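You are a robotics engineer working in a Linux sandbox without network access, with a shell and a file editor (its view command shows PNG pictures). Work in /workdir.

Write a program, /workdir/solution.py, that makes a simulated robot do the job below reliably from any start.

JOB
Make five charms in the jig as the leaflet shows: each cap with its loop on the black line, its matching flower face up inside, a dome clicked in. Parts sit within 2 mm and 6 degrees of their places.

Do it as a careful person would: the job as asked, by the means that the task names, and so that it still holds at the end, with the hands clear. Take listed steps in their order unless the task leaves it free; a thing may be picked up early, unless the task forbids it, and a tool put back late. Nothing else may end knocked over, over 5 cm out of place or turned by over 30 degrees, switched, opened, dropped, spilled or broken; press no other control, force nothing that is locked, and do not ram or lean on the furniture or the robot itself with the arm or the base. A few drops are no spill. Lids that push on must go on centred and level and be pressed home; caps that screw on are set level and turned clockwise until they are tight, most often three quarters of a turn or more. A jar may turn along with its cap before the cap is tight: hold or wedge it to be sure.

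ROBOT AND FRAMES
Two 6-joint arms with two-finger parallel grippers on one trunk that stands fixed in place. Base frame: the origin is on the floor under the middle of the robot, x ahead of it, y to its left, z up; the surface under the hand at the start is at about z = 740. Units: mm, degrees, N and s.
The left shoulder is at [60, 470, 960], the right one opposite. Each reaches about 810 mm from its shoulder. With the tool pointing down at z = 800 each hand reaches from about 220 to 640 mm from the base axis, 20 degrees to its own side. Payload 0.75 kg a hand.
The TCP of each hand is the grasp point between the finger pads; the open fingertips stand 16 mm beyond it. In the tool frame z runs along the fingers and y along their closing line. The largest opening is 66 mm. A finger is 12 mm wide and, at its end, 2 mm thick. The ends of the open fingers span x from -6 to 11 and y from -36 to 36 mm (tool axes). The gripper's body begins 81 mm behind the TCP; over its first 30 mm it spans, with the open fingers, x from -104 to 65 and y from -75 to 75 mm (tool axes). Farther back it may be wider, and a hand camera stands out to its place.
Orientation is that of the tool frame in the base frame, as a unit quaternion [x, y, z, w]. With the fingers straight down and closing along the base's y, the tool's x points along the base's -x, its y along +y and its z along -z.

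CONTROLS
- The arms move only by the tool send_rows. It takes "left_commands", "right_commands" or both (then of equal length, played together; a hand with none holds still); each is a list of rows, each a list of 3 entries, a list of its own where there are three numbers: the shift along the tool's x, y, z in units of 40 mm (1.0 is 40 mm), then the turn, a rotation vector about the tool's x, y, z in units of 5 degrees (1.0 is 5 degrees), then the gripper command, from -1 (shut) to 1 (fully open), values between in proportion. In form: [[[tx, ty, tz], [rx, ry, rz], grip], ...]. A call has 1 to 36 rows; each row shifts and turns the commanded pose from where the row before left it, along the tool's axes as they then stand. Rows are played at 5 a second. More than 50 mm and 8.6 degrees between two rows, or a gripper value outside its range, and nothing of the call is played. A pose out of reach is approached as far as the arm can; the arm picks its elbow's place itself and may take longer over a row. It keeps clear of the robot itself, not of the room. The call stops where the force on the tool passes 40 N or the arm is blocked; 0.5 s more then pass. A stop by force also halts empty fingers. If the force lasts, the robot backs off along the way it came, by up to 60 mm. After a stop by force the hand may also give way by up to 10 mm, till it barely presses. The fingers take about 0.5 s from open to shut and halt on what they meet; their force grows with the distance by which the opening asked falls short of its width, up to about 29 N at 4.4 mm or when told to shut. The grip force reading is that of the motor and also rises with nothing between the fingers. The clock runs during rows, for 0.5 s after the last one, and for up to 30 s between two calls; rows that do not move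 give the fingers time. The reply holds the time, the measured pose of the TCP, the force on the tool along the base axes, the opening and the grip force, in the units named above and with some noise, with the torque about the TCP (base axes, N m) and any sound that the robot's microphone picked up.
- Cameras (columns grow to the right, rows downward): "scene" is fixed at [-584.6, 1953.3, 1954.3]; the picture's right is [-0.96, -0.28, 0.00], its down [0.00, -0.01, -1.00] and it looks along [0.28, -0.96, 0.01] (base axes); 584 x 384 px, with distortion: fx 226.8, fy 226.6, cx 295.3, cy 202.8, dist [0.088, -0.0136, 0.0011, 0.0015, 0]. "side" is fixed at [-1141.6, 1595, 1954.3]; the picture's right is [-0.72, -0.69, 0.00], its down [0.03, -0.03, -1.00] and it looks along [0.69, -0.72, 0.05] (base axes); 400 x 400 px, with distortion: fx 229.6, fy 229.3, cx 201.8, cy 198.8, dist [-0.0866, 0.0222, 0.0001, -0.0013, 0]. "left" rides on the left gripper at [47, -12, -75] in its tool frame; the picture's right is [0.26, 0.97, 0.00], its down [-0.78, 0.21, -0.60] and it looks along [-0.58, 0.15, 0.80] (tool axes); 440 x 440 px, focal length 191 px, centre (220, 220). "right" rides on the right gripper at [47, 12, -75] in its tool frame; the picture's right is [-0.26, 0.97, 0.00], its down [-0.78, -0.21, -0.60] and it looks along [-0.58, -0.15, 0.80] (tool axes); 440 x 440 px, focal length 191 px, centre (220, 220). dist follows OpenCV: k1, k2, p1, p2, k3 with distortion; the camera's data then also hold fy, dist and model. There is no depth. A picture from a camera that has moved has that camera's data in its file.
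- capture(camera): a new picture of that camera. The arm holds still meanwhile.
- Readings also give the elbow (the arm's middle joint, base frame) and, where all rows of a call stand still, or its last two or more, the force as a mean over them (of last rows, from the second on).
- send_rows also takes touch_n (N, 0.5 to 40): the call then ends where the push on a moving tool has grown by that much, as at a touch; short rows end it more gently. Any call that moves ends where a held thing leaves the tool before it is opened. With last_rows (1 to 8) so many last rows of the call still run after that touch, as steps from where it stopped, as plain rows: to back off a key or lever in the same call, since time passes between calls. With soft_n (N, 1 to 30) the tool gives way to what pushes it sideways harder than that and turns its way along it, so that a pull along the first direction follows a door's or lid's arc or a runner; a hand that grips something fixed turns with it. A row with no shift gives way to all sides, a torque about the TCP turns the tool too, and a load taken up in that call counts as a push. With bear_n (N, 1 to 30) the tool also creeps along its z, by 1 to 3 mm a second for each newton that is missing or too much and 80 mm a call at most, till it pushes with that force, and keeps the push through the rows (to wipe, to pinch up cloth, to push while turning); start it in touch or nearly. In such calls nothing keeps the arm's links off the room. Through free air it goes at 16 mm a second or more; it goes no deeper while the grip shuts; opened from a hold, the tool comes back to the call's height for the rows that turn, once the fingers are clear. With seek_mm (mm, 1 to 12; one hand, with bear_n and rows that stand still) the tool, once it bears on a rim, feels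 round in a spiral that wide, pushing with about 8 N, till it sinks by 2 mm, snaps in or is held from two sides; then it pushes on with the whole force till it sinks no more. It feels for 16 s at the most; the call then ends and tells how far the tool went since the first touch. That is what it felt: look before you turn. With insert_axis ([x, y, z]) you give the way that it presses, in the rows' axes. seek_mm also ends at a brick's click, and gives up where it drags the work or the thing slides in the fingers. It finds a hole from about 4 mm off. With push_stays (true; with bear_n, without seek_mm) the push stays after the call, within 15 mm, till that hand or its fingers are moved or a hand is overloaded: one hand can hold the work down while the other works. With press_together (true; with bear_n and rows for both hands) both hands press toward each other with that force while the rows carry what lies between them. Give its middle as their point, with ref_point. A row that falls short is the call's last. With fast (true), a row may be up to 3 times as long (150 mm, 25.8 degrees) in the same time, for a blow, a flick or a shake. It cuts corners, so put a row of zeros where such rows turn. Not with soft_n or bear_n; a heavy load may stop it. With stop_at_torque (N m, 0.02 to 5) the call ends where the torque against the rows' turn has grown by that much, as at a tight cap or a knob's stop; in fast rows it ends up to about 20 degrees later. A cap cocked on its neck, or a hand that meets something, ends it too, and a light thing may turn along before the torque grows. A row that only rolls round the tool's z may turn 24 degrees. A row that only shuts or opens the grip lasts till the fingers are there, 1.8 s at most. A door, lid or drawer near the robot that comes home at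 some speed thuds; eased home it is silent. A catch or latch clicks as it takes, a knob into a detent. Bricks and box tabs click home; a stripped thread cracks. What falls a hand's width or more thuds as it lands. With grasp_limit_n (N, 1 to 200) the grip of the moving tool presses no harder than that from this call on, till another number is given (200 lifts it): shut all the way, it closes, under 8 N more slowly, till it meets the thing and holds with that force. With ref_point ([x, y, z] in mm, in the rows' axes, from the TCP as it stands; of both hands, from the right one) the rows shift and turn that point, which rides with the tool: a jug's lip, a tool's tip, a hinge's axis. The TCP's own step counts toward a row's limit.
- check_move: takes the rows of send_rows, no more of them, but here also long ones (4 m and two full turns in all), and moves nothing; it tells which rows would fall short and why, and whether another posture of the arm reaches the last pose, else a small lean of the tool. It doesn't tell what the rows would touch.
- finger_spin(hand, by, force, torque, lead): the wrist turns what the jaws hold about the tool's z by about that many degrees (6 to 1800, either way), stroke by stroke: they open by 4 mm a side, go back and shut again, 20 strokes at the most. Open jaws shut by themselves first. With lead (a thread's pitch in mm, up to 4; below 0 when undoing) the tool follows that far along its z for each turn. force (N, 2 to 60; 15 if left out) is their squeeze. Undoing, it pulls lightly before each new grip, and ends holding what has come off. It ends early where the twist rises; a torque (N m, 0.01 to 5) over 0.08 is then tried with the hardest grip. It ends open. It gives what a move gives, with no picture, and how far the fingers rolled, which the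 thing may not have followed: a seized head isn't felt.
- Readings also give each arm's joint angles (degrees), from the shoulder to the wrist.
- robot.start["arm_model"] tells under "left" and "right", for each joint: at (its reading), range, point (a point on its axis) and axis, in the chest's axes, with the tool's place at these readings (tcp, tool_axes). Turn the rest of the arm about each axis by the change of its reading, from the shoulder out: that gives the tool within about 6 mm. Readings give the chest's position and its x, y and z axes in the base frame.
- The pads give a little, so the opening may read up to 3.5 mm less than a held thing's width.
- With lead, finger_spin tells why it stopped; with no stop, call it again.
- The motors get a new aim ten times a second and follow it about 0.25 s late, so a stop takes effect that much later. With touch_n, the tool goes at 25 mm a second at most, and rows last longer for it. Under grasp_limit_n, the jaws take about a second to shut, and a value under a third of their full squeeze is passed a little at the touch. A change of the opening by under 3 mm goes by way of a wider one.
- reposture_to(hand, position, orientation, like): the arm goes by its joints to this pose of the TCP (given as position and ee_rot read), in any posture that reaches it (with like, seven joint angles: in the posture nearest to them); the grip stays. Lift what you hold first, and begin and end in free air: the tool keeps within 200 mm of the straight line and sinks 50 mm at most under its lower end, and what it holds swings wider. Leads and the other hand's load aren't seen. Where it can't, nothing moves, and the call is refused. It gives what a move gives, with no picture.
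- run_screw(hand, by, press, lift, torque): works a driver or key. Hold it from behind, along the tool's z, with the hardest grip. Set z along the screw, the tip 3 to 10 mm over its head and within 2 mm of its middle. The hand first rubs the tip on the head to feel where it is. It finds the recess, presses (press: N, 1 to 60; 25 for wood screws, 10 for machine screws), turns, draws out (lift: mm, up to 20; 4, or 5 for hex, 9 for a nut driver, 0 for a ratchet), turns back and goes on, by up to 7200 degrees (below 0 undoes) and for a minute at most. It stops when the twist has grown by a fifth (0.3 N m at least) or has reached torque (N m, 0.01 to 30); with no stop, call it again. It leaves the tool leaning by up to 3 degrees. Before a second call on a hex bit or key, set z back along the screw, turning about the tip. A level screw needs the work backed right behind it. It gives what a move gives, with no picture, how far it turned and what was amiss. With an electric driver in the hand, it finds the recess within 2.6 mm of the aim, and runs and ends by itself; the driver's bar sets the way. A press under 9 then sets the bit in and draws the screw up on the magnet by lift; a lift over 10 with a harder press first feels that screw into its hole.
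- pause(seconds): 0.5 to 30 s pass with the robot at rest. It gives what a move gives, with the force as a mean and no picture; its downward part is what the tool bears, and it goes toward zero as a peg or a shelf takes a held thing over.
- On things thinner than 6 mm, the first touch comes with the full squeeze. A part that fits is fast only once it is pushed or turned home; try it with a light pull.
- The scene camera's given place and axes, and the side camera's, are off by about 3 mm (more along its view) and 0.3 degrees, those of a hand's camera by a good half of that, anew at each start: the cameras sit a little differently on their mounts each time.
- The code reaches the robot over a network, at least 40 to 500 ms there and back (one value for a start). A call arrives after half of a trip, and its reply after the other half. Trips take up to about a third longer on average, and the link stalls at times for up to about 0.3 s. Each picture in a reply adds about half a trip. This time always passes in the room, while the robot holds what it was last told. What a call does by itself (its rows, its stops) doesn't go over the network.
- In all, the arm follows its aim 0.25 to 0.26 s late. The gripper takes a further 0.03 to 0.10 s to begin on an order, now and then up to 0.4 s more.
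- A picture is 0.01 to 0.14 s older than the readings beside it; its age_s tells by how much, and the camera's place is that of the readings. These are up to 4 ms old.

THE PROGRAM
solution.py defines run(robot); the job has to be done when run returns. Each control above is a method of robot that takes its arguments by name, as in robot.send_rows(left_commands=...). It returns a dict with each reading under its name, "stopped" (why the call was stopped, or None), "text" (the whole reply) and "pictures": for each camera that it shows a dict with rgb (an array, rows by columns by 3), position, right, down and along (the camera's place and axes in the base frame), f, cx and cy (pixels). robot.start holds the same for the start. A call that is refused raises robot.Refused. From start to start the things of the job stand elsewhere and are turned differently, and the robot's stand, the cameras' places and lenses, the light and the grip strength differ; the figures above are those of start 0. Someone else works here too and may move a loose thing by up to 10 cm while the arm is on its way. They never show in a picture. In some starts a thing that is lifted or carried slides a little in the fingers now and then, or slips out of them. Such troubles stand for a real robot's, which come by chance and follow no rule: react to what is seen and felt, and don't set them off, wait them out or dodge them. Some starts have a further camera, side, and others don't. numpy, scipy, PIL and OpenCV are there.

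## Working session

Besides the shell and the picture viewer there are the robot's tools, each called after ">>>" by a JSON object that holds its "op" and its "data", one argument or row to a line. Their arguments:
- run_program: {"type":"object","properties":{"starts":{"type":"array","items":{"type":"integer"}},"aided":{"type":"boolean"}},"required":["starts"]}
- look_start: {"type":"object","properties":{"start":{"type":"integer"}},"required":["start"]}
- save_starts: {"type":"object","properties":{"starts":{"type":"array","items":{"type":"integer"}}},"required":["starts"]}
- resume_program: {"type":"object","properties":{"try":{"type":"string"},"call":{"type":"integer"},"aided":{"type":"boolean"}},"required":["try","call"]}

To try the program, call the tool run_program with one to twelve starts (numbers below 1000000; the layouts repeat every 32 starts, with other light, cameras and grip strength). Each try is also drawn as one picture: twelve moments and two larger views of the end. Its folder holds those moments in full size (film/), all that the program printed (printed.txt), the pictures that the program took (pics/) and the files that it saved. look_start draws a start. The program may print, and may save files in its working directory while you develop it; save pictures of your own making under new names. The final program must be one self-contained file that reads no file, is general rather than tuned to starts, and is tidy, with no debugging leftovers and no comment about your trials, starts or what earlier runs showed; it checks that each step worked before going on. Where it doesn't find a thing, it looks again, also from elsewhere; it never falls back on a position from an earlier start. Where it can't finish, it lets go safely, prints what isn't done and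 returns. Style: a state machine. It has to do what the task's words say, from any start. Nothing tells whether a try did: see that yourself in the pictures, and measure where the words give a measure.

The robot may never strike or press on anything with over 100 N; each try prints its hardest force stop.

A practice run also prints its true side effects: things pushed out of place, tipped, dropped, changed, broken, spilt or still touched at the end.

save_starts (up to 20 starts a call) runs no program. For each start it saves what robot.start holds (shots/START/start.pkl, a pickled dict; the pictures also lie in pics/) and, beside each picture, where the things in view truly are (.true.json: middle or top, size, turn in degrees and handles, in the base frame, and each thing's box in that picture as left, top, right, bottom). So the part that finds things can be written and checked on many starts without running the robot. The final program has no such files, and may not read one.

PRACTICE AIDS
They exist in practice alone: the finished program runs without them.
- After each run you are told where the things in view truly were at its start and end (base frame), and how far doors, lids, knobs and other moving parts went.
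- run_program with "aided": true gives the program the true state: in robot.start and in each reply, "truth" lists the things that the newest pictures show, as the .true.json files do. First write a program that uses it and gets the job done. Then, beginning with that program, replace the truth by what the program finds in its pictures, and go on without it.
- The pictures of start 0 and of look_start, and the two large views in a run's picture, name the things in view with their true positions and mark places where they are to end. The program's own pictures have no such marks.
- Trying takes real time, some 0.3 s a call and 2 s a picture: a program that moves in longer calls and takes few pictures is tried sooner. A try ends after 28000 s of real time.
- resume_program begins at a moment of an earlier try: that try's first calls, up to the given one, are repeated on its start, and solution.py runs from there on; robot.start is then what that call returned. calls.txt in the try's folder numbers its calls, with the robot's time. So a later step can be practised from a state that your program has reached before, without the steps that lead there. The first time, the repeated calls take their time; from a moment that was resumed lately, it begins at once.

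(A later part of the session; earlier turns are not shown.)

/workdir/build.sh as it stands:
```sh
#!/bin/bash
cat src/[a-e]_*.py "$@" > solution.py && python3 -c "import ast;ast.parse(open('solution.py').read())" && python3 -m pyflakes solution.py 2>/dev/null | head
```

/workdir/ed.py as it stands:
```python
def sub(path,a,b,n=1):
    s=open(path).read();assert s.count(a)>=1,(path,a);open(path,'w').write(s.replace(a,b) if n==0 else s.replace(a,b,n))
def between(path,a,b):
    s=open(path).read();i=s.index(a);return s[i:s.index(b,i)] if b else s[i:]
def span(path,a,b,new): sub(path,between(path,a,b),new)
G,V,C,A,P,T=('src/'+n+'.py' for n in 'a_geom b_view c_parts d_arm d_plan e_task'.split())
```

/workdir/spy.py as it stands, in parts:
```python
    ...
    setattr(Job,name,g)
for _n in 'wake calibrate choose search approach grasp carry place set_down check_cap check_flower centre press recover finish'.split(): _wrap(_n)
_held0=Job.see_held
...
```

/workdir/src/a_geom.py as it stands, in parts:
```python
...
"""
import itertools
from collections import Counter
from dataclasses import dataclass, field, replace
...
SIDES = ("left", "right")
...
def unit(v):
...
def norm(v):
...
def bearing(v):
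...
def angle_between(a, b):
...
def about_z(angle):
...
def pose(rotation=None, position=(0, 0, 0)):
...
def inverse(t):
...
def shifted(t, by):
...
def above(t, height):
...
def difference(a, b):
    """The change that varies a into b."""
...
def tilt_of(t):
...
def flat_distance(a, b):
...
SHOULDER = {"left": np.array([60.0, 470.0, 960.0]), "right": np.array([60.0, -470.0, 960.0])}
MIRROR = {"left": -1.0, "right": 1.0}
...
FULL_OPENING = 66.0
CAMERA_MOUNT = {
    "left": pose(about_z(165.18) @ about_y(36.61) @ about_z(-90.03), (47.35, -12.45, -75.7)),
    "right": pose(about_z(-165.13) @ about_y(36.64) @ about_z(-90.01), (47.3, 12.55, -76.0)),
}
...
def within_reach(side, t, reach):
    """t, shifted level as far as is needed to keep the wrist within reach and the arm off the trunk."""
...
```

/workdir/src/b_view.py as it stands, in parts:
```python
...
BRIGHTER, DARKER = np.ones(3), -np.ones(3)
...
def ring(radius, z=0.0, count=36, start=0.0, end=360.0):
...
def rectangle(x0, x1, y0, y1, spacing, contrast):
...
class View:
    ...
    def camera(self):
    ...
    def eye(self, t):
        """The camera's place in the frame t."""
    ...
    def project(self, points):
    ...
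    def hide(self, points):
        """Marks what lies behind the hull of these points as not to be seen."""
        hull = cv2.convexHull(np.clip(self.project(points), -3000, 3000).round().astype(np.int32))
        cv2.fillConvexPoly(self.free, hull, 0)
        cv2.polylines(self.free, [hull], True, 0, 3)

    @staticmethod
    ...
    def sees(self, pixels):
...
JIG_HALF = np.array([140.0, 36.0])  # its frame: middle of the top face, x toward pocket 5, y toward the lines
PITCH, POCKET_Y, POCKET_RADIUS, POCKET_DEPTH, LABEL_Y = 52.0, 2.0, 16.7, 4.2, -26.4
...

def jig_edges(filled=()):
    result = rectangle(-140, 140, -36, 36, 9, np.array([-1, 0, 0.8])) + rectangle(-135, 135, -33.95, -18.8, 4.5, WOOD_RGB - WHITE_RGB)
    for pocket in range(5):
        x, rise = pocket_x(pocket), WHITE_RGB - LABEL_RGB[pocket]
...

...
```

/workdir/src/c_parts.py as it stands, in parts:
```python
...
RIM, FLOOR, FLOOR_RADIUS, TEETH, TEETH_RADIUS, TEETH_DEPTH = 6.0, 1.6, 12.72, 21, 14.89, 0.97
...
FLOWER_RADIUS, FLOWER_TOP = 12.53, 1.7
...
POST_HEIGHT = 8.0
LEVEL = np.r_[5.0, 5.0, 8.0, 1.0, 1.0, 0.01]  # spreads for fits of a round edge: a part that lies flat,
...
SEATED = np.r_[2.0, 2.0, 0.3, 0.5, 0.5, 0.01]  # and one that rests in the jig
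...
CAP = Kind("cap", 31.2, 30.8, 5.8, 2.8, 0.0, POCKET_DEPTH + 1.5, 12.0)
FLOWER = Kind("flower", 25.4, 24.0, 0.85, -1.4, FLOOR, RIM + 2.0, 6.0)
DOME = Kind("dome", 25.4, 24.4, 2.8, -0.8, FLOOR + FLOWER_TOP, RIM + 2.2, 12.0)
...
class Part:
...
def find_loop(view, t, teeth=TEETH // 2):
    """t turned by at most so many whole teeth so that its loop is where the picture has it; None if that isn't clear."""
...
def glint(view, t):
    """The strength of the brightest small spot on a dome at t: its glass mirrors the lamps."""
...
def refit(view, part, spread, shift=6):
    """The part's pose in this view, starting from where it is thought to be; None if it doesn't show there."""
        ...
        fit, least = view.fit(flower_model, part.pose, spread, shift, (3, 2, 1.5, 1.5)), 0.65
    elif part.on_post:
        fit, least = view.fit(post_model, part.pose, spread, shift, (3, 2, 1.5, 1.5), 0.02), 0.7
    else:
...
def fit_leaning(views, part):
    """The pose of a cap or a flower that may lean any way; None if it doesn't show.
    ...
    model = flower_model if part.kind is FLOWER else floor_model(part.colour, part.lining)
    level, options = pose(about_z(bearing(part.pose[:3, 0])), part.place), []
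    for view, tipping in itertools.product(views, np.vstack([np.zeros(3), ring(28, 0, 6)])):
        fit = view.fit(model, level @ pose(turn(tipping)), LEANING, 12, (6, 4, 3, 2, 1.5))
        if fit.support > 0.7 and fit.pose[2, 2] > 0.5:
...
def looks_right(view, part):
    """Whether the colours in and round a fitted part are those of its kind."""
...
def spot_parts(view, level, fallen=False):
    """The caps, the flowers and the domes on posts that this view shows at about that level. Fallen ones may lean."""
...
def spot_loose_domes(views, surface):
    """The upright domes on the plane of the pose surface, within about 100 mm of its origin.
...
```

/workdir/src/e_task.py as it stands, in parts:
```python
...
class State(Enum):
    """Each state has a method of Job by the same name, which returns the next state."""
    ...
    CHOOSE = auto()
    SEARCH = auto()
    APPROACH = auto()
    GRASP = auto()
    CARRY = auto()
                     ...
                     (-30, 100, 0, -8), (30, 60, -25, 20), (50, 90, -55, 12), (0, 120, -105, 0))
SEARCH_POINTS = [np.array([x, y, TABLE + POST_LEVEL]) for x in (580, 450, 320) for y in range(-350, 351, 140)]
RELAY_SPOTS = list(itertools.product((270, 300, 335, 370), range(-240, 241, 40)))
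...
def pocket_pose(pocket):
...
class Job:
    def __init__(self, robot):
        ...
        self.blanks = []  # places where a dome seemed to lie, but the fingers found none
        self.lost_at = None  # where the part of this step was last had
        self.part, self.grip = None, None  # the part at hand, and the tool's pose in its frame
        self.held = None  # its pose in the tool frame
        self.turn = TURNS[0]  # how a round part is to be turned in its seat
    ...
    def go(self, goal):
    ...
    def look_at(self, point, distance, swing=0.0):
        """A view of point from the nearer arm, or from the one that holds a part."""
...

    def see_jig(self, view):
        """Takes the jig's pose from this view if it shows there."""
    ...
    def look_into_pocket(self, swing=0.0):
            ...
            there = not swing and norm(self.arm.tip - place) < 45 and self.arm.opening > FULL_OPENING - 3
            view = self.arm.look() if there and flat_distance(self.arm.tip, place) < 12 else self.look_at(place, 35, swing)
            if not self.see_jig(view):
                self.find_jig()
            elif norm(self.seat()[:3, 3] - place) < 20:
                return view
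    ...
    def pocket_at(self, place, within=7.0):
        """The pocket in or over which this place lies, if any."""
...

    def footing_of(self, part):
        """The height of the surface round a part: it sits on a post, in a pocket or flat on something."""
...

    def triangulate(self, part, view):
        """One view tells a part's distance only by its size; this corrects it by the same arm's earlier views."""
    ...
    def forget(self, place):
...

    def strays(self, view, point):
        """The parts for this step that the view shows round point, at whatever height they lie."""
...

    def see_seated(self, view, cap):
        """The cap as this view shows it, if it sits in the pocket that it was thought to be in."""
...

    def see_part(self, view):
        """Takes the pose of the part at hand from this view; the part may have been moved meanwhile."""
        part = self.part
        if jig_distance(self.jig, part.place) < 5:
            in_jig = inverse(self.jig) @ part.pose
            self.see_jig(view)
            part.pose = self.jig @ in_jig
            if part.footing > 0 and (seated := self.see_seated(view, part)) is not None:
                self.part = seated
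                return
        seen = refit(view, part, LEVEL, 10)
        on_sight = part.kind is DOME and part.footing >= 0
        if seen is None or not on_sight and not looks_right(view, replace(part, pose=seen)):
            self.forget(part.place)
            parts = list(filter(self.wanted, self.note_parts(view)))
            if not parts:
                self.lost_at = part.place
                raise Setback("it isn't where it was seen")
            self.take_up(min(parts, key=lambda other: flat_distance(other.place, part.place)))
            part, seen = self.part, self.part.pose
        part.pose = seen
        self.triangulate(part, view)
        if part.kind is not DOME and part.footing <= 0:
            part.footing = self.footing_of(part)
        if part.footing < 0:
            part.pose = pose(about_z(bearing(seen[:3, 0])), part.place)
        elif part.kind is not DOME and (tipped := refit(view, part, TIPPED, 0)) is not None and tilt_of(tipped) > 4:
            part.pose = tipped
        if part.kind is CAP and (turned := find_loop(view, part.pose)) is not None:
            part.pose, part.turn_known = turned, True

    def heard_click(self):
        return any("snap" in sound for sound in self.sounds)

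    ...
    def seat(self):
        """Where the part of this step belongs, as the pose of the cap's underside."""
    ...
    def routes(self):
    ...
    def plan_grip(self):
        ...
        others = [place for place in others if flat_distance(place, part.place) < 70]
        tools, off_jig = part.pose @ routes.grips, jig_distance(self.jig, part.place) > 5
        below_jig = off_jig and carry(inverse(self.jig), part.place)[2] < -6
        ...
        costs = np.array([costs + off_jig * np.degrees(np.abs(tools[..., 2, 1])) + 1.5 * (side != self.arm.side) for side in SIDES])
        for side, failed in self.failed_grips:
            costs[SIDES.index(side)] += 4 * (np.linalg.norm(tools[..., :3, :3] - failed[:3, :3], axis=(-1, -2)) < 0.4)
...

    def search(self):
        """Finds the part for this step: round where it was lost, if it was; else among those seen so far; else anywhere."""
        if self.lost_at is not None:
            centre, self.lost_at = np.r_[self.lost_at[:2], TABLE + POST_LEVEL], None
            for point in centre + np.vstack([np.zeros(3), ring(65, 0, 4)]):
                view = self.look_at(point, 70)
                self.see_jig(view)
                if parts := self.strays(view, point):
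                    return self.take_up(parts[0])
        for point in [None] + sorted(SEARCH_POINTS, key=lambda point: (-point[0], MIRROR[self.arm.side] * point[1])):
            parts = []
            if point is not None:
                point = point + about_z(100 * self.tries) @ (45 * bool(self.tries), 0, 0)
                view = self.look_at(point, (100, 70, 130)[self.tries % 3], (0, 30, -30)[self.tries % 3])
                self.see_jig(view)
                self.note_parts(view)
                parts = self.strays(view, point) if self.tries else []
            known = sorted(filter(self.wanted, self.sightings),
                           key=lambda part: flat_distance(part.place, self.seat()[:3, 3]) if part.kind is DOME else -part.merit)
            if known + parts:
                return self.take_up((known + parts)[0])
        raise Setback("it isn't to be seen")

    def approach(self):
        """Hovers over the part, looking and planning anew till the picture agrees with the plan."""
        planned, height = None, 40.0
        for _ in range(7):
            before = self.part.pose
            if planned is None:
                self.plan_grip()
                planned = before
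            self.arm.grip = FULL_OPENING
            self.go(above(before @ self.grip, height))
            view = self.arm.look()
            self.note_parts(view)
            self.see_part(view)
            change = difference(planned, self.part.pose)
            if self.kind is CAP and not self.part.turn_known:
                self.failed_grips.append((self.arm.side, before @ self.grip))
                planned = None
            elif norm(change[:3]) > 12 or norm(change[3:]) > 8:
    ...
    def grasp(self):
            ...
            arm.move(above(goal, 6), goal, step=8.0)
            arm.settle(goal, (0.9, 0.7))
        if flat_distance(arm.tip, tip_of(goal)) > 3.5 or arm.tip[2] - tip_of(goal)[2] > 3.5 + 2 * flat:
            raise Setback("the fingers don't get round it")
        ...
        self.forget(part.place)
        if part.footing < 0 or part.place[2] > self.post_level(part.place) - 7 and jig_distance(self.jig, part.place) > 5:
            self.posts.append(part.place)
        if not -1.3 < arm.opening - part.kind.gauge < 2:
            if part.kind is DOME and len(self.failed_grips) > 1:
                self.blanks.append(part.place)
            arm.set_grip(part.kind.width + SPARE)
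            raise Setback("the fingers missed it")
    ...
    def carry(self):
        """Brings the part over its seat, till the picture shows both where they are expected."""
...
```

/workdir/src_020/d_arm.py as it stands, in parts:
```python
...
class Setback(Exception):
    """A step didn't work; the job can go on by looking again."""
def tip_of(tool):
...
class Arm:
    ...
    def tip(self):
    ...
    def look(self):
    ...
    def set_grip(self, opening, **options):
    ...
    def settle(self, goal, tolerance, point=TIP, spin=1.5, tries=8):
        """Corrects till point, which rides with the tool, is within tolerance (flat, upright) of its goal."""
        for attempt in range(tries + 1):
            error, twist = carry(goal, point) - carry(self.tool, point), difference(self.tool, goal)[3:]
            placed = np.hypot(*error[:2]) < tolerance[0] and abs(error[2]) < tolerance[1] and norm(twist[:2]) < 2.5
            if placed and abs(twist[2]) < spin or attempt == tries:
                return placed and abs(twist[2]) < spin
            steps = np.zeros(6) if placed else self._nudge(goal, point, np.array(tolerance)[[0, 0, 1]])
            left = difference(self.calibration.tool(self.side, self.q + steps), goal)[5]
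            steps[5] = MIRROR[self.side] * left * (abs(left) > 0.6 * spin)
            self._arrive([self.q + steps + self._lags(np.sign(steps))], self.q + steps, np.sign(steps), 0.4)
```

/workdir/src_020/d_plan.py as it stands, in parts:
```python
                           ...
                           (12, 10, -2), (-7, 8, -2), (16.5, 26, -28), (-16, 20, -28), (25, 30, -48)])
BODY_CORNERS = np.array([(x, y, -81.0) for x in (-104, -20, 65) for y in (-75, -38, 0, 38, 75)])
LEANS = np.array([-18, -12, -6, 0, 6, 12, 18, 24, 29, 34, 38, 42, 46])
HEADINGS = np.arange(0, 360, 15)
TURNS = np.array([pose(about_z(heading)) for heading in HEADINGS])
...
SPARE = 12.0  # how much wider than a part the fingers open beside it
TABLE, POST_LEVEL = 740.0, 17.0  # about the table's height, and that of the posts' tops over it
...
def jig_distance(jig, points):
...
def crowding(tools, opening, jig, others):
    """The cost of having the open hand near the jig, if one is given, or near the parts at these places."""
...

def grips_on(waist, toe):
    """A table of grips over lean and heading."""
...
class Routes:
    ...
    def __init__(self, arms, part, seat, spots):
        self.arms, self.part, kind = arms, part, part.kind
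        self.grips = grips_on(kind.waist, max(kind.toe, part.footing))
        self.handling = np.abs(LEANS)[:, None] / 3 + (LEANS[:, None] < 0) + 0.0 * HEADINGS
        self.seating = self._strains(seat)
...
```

```bash
cd /workdir && python3 - <<'E'
from ed import *
sub(G,"import itertools\n","import copy\nimport itertools\n")
sub(V,'''        hull = cv2.convexHull(np.clip(self.project(points), -3000, 3000).round().astype(np.int32))
        cv2.fillConvexPoly(self.free, hull, 0)
        cv2.polylines(self.free, [hull], True, 0, 3)
''','''        points = points[carry(inverse(self.camera), points)[:, 2] > 5]
        if len(points):
            hull = cv2.convexHull(self.project(points).round().astype(np.int32))
            self.free = self.free.copy()
            cv2.fillConvexPoly(self.free, hull, 0)
            cv2.polylines(self.free, [hull], True, 0, 3)
''')
sub(V,'''def jig_edges(''','''def past_jig(view, jig):
    """The view for things that lie lower than the jig's top, which may hide them."""
    view, outline = copy.copy(view), rectangle(-140, 140, -36, 36, 6, BRIGHTER).points
    view.hide(carry(jig, np.vstack([outline, outline - (0, 0, 10)])))
    return view


def jig_edges(''')
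sub(C,'''    level, options = pose(about_z(bearing(part.pose[:3, 0])), part.place), []
''','''    level, options = pose(about_z(bearing(part.pose[:3, 0])), part.place), []
    views = [view for view in views if view.sees(view.project(carry(level, ring(FLOWER_RADIUS)))).mean() > 0.6]
''')
# planning
sub(P,'''for y in (-75, -38, 0, 38, 75)])
''','''for y in (-75, -38, 0, 38, 75)]
                        + [(60, y, -66.0) for y in (-30, 0, 30)])  # the last are the camera's
''')
sub(P,'''def grips_on(''','''def hidden_share(eyes, jig, place):
    """How much of a part that lies lower than the jig's top the jig hides from these camera places."""
    eyes, rim = carry(inverse(jig), eyes)[..., None, :], carry(inverse(jig), place + ring(14, 0, 8))
    crossings = rim + (eyes - rim) * rim[:, 2:] / (rim[:, 2:] - eyes[..., 2:])
    return (np.abs(crossings[..., :2]) < JIG_HALF).all(-1).mean(-1)


def grips_on(''')
sub(P,'''        self.grips = grips_on(kind.waist, max(kind.toe, part.footing))
''','''        self.grips = grips_on(max(kind.waist, part.footing + 0.4), max(kind.toe, part.footing))
''')
# settling
span(A,'''        """Corrects till point, which rides''','''            steps = np.zeros(6) if placed''','''        """Corrects till point, which rides with the tool, is within tolerance (flat, upright) of its goal.

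        A correction can make things worse, so the tolerance widens with each.
        """
        for attempt in range(tries + 1):
            error, twist = carry(goal, point) - carry(self.tool, point), difference(self.tool, goal)[3:]
            flat, upright = np.array(tolerance) * (1 + 0.6 * attempt / tries)
            placed = np.hypot(*error[:2]) < flat and abs(error[2]) < upright and norm(twist[:2]) < 2.5
            if placed and abs(twist[2]) < spin or attempt == tries:
                return placed and abs(twist[2]) < spin
''')
sub(C,'24.0, 0.85, -1.4,','24.0, 0.85, -1.7,')
# the job
sub(T,"    SEARCH = auto()\n","    SEARCH = auto()\n    EXAMINE = auto()\n")
sub(T,"for x in (580, 450, 320) for y in range(-350, 351, 140)]","for x in (630, 480, 330) for y in range(-330, 331, 110)]")
sub(T,'''        self.lost_at = None  # where the part of this step was last had
''','''        self.lost_at = None  # where the part of this step was last had
        self.lost_domes = []  # where domes were last had that weren't found again at once
''')
sub(T,'''    def see_jig(self, view):''','''    def look_round(self, point):
        """Views of point from four sides."""
        views = []
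        for ahead, swing in ((0, 0), (0, 75), (45, 0), (0, -75)):
            forward = unit((point - SHOULDER[self.arm.side]) * (1, 1, 0))
            views.append(self.look_at(point + ahead * forward, 55, swing + 15 * (self.tries % 3 - 1)))
            self.see_jig(views[-1])
        return views

    def see_jig(self, view):''')
span(T,"    def footing_of(","    def triangulate(",'''    def on_jig(self, place):
        local = carry(inverse(self.jig), place)
        return bool((np.abs(local[:2]) < JIG_HALF + 3).all() and local[2] > -7)

    def footing_of(self, part):
        """The height of the surface round a part: it sits in a pocket or on a post, leans on something or lies flat."""
        if self.on_jig(part.place):
            return POCKET_DEPTH if part.kind is CAP and self.pocket_at(part.place) is not None else 0.0
        if tilt_of(part.pose) > 8:
            return -tilt_of(part.pose) / 12
        return 0.0 if part.place[2] < self.post_level(part.place) - 5.5 else -POST_HEIGHT

    def post_level(self, near):
        """The height of the posts' tops, on which all parts begin."""
        places = sorted(self.posts + [part.place for part in self.sightings], key=lambda place: flat_distance(place, near))
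        return np.median([place[2] for place in places[:9]]) if places else TABLE + POST_LEVEL

    def surfaces_at(self, point):
        """The planes on which a part may have fallen near point: the table, the board, and the jig if that is near."""
        planes = [pose(None, (*point[:2], self.post_level(point) - depth)) for depth in (POST_LEVEL, POST_HEIGHT)]
        on_jig = self.jig @ pose(None, carry(inverse(self.jig), point) * (1, 1, 0))
        return planes, [on_jig] * (jig_distance(self.jig, point) < 100)

    def is_loose(self, part):
        pocket = self.pocket_at(part.place)
        if pocket is not None and (pocket in self.filled or part.merit < 0.22):
            return False
        return -15 < part.place[2] - TABLE < 60

    def note_parts(self, view, level=None, on_jig=False):
        """Remembers the loose parts that this view shows, and returns them: those on posts, or fallen ones at a level."""
        parts = spot_parts(view if on_jig else past_jig(view, self.jig), level or TABLE + POST_LEVEL, level is not None)
        parts = [part for part in parts if self.is_loose(part) and self.on_jig(part.place) == on_jig]
        for part in parts:
            part.rays = next((other.rays for other in self.sightings if flat_distance(other.place, part.place) < 22), [])
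            self.triangulate(part, view)
            part.rays.append((self.arm, self.arm.q, carry(inverse(view.tool), [view.camera[:3, 3], part.place])))
            self.forget(part.place)
            self.sightings.append(part)
        for part in parts:
            part.footing = -POST_HEIGHT if part.kind is DOME else self.footing_of(part)
        return parts

''')
span(T,"    def strays(","    def see_seated(",'''    def stray(self, view, point):
        """The cap or flower for this step, if the view shows it near point, at whatever height it lies."""
        low, high = self.surfaces_at(point)
        for level, on_jig in [(plane[2, 3] + 3, False) for plane in low] + [(plane[2, 3], True) for plane in high]:
            for part in filter(self.wanted, self.note_parts(view, level, on_jig)):
                return part
        return None

    def stray_dome(self, point):
        """A dome that lies near point, back on its post or on any surface; None if there seems to be none."""
        view = self.look_at(point, 55)
        for dome in filter(self.wanted, self.note_parts(view)):
            if flat_distance(dome.place, point) < 25:
                return dome
        views, (low, high) = self.look_round(point), self.surfaces_at(point)
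        domes = [dome for plane in low for dome in spot_loose_domes([past_jig(view, self.jig) for view in views], plane)]
        for plane, depth in itertools.product(high, (0.0, POCKET_DEPTH)):
            domes += [replace(dome, footing=depth) for dome in spot_loose_domes(views, above(plane, -depth))
                      if self.on_jig(dome.place) and (depth > 0) == (self.pocket_at(dome.place, 5.0) is not None)]
        taken = [part.place for part in self.sightings] + [(self.jig @ pocket_pose(k))[:3, 3] for k in self.filled]
        domes = [dome for dome in domes if all(flat_distance(dome.place, place) > 20 for place in taken)
                 and all(norm(dome.place - place) > 5 for place in self.blanks)]
        return max(domes, key=lambda dome: dome.merit + (dome.place[2] - flat_distance(dome.place, point) / 2) / 400, default=None)

    def take_up(self, part, fallen=False):
        """Makes a sighting the part at hand."""
        if part.kind is not self.kind:
            part = Part(CAP, part.colour, above(part.pose, -FLOOR), part.merit, part.footing, FLOOR + FLOWER_TOP)
            part.footing = self.footing_of(part)
        self.part = part
        return State.EXAMINE if fallen and part.kind is not DOME else State.APPROACH

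''')
span(T,"    def see_part(","    def heard_click(",'''    def see_part(self, view):
        """Takes the pose of the part at hand from this view; the part or the jig may have been moved meanwhile."""
        part, on_jig, in_jig = self.part, self.on_jig(self.part.place), inverse(self.jig) @ self.part.pose
        self.see_jig(view)
        others = list(filter(self.wanted, self.note_parts(view)))
        if on_jig:
            part.pose = self.jig @ in_jig
            if part.kind is CAP and part.footing > 0 and (seated := self.see_seated(view, part)) is not None:
                self.part = seated
                return
        else:
            view = past_jig(view, self.jig)
        loose_dome = part.kind is DOME and not part.on_post
        seen = refit(view, part, SEATED if loose_dome else LEVEL, 10)
        if seen is not None and (glint(view, seen) > 0.1 if loose_dome else looks_right(view, replace(part, pose=seen))):
            part.pose = seen
            self.triangulate(part, view)
        elif others and not loose_dome:
            self.take_up(min(others, key=lambda other: flat_distance(other.place, part.place)))
            part = self.part
        else:
            self.forget(part.place)
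            self.blanks += [part.place] * loose_dome
            self.lost_at = part.place
            raise Setback("it isn't where it was seen")
        if part.kind is not DOME and part.footing <= 0:
            part.footing = self.footing_of(part)
        if part.on_post:
            part.pose = pose(about_z(bearing(part.pose[:3, 0])), part.place)
        if part.kind is CAP and (turned := find_loop(view, part.pose)) is not None:
            part.pose, part.turn_known = turned, True

''')
span(T,"        tools, off_jig = part.pose","        for side, failed in",'''        tools, low = part.pose @ routes.grips, not self.on_jig(part.place)
        costs = crowding(tools, part.kind.width + SPARE, self.jig if low else None, others) + low * np.degrees(np.abs(tools[..., 2, 1]))
        costs = np.array([costs + 15 * low * hidden_share((tools @ CAMERA_MOUNT[side])[..., :3, 3] + (0, 0, 18), self.jig, part.place)
                          + 1.5 * (side != self.arm.side) for side in SIDES])
''')
span(T,"    def search(self):","    def approach(self):",'''    def search(self):
        """Finds the part for this step: where it was lost, if it was; else among those seen so far; else anywhere."""
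        lost_at, self.lost_at = self.lost_at, None
        if lost_at is not None and (part := self.search_round(lost_at, 0 if self.kind is DOME else 65)):
            return self.take_up(part, fallen=True)
        if lost_at is not None and self.kind is DOME:
            self.lost_domes.append(lost_at)
            pocket = self.pocket_at(lost_at, 26.0)
            if pocket not in (None, self.pocket) and self.charms[pocket].flower:
                self.charms[pocket].dome = True  # it may have fallen in there; pressing will tell
        for point in [None] + sorted(SEARCH_POINTS, key=lambda point: (-point[0], MIRROR[self.arm.side] * point[1])):
            if point is not None:
                point = point + about_z(100 * self.tries) @ (45 * (self.tries > 1), 0, 0)
                view = self.look_at(point, (130, 110, 80)[self.tries % 3], (0, 0, 35, -35)[self.tries % 4])
                self.see_jig(view)
                self.note_parts(view)
                if self.tries and self.kind is not DOME:
                    self.stray(view, point)
            known = sorted(filter(self.wanted, self.sightings),
                           key=lambda part: flat_distance(part.place, self.seat()[:3, 3]) if part.kind is DOME else -part.merit)
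            if known:
                return self.take_up(known[0], fallen=self.tries > 0)
        for place in self.lost_domes[:-4:-1] * (self.kind is DOME):
            if part := self.search_round(place, 110):
                return self.take_up(part)
        raise Setback("it isn't to be seen")

    def search_round(self, place, radius):
        """Looks for a fallen part at this place and on a circle round it."""
        centre = np.r_[place[:2], self.post_level(place)]
        for point in centre + np.vstack([np.zeros(3), ring(radius, 0, int(radius / 18) + bool(radius))]):
            if self.kind is DOME:
                part = self.stray_dome(point)
            else:
                view = self.look_at(point, 70)
                self.see_jig(view)
                part = self.stray(view, point)
            if part:
                return part
        return None

    def examine(self):
        """A cap or a flower that has fallen may lean on something: views from several sides tell how it lies."""
        part, on_jig = self.part, self.on_jig(self.part.place)
        t = fit_leaning([view if on_jig else past_jig(view, self.jig) for view in self.look_round(part.place)], part)
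        if t is not None:
            ground = self.jig if self.on_jig(t[:3, 3]) else np.eye(4)
            if angle_between(t[:3, 2], ground[:3, 2]) < 6:
                t = pose(ground[:3, :3] @ about_z(bearing((inverse(ground) @ t)[:3, 0])), t[:3, 3])
            part.pose = t
            part.footing = self.footing_of(part)
        return State.APPROACH

''')
sub(T,'''            view = self.arm.look()
            self.note_parts(view)
            self.see_part(view)
''','''            self.see_part(self.arm.look())
''')
sub(T,'''            arm.settle(goal, (0.9, 0.7))
        if flat_distance(arm.tip, tip_of(goal)) > 3.5 or arm.tip[2] - tip_of(goal)[2] > 3.5 + 2 * flat:''','''            arm.settle(goal, (1.0, 0.8))
        if flat_distance(arm.tip, tip_of(goal)) > 3.5 or arm.tip[2] - tip_of(goal)[2] > (5.5 if flat else 2.0):''')
sub(T,'''        if part.footing < 0 or part.place[2] > self.post_level(part.place) - 7 and jig_distance(self.jig, part.place) > 5:
''','''        if part.on_post:
''')
sub(T,'''            if part.kind is DOME and len(self.failed_grips) > 1:
                self.blanks.append(part.place)
''','''            if part.kind is DOME and not part.on_post:
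                self.blanks.append(part.place)
''')
sub('spy.py',"search approach","search examine approach")
E
./build.sh spy.py; python3 t_r.py 32 1
```

```text
 0  l18/ 6 l 6/ 1 l 0/ 0 l 0/ 0 l 0/ 1| r42/14 l29/ 3 r29/ 2 r38/ 9 l34/ 8| R 0/16 R 0/16 r29/ 4 r24/ 3 r18/ 6|
 1  l12/ 0 l18/ 4 l34/ 5 L 0/16 L 0/16| r38/ 8 l29/ 1 r24/ 0 r34/ 9 r46/17| R 0/17 r34/ 3 r18/ 4 r12/ 0 r 0/ 1|
 2  L12/22 L 0/25 l12/11 l 0/ 6 l 0/ 1| r34/ 3 l34/ 4 r24/ 0 r38/ 9 l34/11| r 0/ 0 r 0/ 0 r 0/ 1 r12/ 0 r18/ 3|
 3  L24/15 L12/14 L12/14 L 6/14 l34/ 6| r12/ 3 r38/ 9 r 6/ 1 r24/ 1 r29/ 5| r 0/ 0 r 0/ 0 r 0/ 0 r 0/ 0 r12/ 1|
 4  l18/ 2 l12/ 2 l12/ 0 l 6/ 2 l12/ 4| r34/ 5 l24/ 2 r24/ 0 r38/10 l34/ 6| r34/ 6 r24/ 2 r12/ 0 r 0/ 0 r 0/ 2|
 5  L29/16 l18/17 L29/22 L 0/32 L 0/32| r34/ 5 l42/17 r24/ 3 r38/10 r46/22| r 6/ 1 r 0/ 1 r 0/ 1 r 6/ 0 r 6/ 0|
 6  l29/10 l18/ 3 l12/ 0 l 6/ 0 l 0/ 7| r29/ 2 l29/ 0 r18/ 2 r34/ 9 l34/ 8| r29/ 3 r18/ 2 r12/ 0 r 6/ 2 r 0/ 8|
 7  L18/27 l24/ 1 l12/ 1 l 6/ 0 l 0/ 1| r42/19 l34/ 7 r29/ 4 r46/24 l46/19| R 0/24 r34/ 7 r29/ 2 r18/ 0 r12/ 0|
 8  L 6/25 l-12/ 9 l12/ 7 l12/ 4 l12/ 4| r29/ 6 l29/ 3 r24/ 0 r34/10 l34/ 9| r 0/ 0 r 0/ 0 r12/ 0 r24/ 2 r34/ 8|
 9  l18/ 1 l24/ 7 L 0/18 L 0/16 L 0/16| r29/ 4 l29/ 7 r12/ 1 r29/ 5 r34/10| r29/ 5 r24/ 2 r12/ 1 r 0/ 1 r 0/ 0|
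10  l12/ 1 l12/ 2 l18/ 1 l18/ 4 l24/ 7| r34/ 5 l29/ 1 r18/ 1 r34/ 8 l34/ 4| r34/ 6 r24/ 2 r 6/ 2 r 0/ 0 r 0/ 0|
11  l18/ 1 l24/ 7 L 0/18 L 0/15 L 0/15| r29/ 4 l34/ 3 r12/ 2 r24/ 7 r38/10| r34/ 4 r24/ 2 r12/ 1 r 6/ 0 r 0/ 0|
12  L18/25 L 6/22 l29/10 l24/ 2 l12/ 2| r34/11 l38/19 r29/ 6 r46/20 l46/21| r 6/ 1 r 0/ 1 r 0/ 0 r12/ 0 r 6/ 0|
13  L18/12 L 6/13 L 6/13 L 0/18 l18/ 2| r24/ 2 l38/10 r12/ 2 r29/ 4 r38/ 7| r 0/ 0 r 0/ 0 r 0/ 2 r12/ 2 r29/ 2|
14  L18/24 L 6/22 l-12/15 l18/ 3 l18/ 2| r18/ 3 l34/ 6 r12/ 0 r29/ 3 r34/ 7| r 0/ 0 r 0/ 0 r 0/ 0 r12/ 0 r29/ 2|
15  L24/19 L12/14 L18/13 L 0/17 l34/10| r34/ 4 l46/20 r24/ 2 r38/ 7 r46/15| r 0/ 0 r 0/ 0 r 0/ 0 r 6/ 2 r24/ 0|
16  L12/24 L 0/28 l18/17 l-12/ 8 l 6/ 1| r24/ 3 l34/10 r18/ 0 r29/ 7 r38/11| r 0/ 0 r 0/ 0 r 0/ 0 r 0/ 1 r18/ 0|
17  l18/ 3 l18/ 4 l24/ 6 L 0/19 L 0/20| r29/ 0 l29/ 2 r18/ 1 r34/ 7 l38/14| r24/ 3 r12/ 0 r 0/ 0 r 0/ 0 r 0/ 0|
18  l24/ 9 L 6/14 L12/14 L 0/15 L 0/15| r34/10 l38/10 r29/ 5 r46/17 L46/58| r 0/ 0 r 0/ 0 r 0/ 0 r12/ 0 r 6/ 0|
19  L12/20 L12/20 l12/ 8 l 0/ 2 l 0/ 1| r29/ 4 l29/ 3 r18/ 2 r34/ 8 l34/ 7| r 0/ 2 r 6/ 1 r12/ 0 r18/ 1 r29/ 2|
20  L12/20 L 0/23 l24/10 l-18/ 3 l 6/ 1| r29/ 3 l34/ 7 r18/ 1 r34/ 9 l34/10| r 0/ 0 r 0/ 0 r 6/ 0 r18/ 0 r29/ 3|
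21  l12/ 3 l 0/ 3 l-6/ 9 l24/10 L24/23| r29/ 4 l29/ 4 r18/ 2 r34/10 l34/12| r18/ 2 r12/ 0 r 6/ 0 r 0/ 0 r 0/ 0|
22  l 6/ 2 l 6/ 1 l12/10 L18/25 L18/24| r29/ 2 l24/ 6 r18/ 1 r34/ 8 l42/15| r18/ 3 r 6/ 1 r 0/ 0 r 0/ 0 r 0/ 0|
23  L18/15 L12/17 L12/16 l-18/ 3 l 0/ 3| r24/ 3 l38/13 r18/ 0 r29/ 8 r38/14| r 0/ 0 r 0/ 0 r 0/ 0 r 6/ 0 r12/ 2|
24  L29/29 L12/26 l29/ 9 l24/ 3 l12/ 8| r29/ 6 l46/23 r24/ 4 r38/11 r46/26| r12/ 3 r12/ 0 r 6/ 0 r 6/ 1 r 0/ 2|
25  l12/ 1 l24/ 2 l34/ 7 L 6/23 L 0/25| r29/ 5 l29/ 2 r18/ 4 r34/ 9 r46/22| r12/ 0 r 0/ 0 r 0/ 0 r 0/ 0 r 0/ 0|
26  L24/17 L12/14 L12/16 L 6/15 L 0/17| r29/ 5 l38/14 r24/ 2 r34/ 9 r46/19| r 0/ 0 r 0/ 0 r 0/ 0 r 6/ 0 r12/ 0|
27  l24/ 2 l29/ 3 L18/15 L 0/17 L 0/18| r29/ 6 l42/13 r24/ 4 r38/11 r46/25| r12/ 3 r 6/ 0 r 0/ 0 r 6/ 0 r 0/ 0|
28  L12/16 L12/17 l18/ 5 l 0/ 2 l 0/ 1| r24/ 7 l34/ 2 r24/ 0 r34/12 l34/ 9| r 6/ 0 r 6/ 1 r12/ 0 r18/ 0 r24/ 3|
29  l12/ 0 l18/ 3 l29/ 6 L 0/16 L 0/16| r38/ 8 l29/ 0 r24/ 0 r38/ 7 r46/15| R 0/17 r34/ 3 r18/ 3 r12/ 0 r 0/ 1|
30  L 6/14 L 0/17 L 0/19 l-18/ 4 l 0/ 3| r29/ 4 l34/ 9 r24/ 0 r34/ 8 l34/ 8| r 6/ 0 r12/ 1 r18/ 4 r29/ 3 R 0/14|
31  L24/16 L12/13 L12/13 L 0/17 l18/ 5| r29/ 6 l38/16 r24/ 2 r34/12 r46/22| r 0/ 0 r 0/ 0 r 0/ 0 r12/ 0 r24/ 2|
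17.577757835388184
```

```bash
cd /workdir && python3 - <<'E'
from ed import *
span(T,"        taken = [part.place for part in self.sightings] + [(self.jig","    def take_up(",'''        taken = [(part.place, 20) for part in self.sightings] + [(place, 5) for place in self.blanks]
        taken += [((self.jig @ pocket_pose(k))[:3, 3], 20 if self.charms[k].dome else 7) for k in self.filled]
        domes = [dome for dome in domes if all(norm(dome.place - place) > radius for place, radius in taken)]
        dome = max(domes, key=lambda dome: dome.merit + (dome.place[2] - flat_distance(dome.place, point) / 2) / 400, default=None)
        if dome and self.on_jig(dome.place) and self.pocket_at(dome.place, 26.0) in self.filled:
            dome.footing = RIM - POCKET_DEPTH + 1
        return dome

''')
span(T,"        if lost_at is not None and self.kind is DOME:\n","        for point in [None]",'''        if lost_at is not None and self.kind is DOME:
            pocket, anew = self.pocket_at(lost_at, 26.0), all(flat_distance(lost_at, place) > 30 for place in self.lost_domes)
            self.lost_domes.append(lost_at)
            if anew and pocket is not None and self.charms[pocket].flower:
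                self.charms[pocket].dome = True  # it may have fallen in there; pressing will tell
                return State.CHOOSE
''')
E
cat > hook_slip.py <<'E'


# ---- development: lets parts fall on the way
MOST_SETBACKS=5
_carryH=Job.carry;PLAN={}
def _carryH1(j):
    if not PLAN:
        PLAN['rng']=rng=np.random.default_rng(int(abs(j.robot.start['left_position'][0])*10))
        for kind,n in (('cap',1),('flower',2),('dome',2)):
            for k in rng.choice(5,n,replace=False): PLAN[int(k),kind]=True
    rng=PLAN['rng']
    if PLAN.pop((j.pocket,j.kind.name),False):
        TAG[0]='drop';arm=j.arm;here=arm.tip;seat=j.seat()[:3,3];d=flat_distance(here,seat)
        s=rng.uniform(6,16)/d if rng.random()<.4 else rng.uniform(0,1.05)
        p=here+s*(seat-here);p[2]=max(j.safe_level,here[2]) if s*d>16 else here[2]
        j.go(within_reach(arm.side,shifted(arm.tool,p-here),585.))
        arm.set_grip(FULL_OPENING);arm.set_grip(0)
        raise Setback(f'DROP {arm.tip.round(0)}')
    return _carryH(j)
Job.carry=_carryH1
E
./build.sh spy.py hook_slip.py; python3 -c "import solution"
```

```text
(no output)
```

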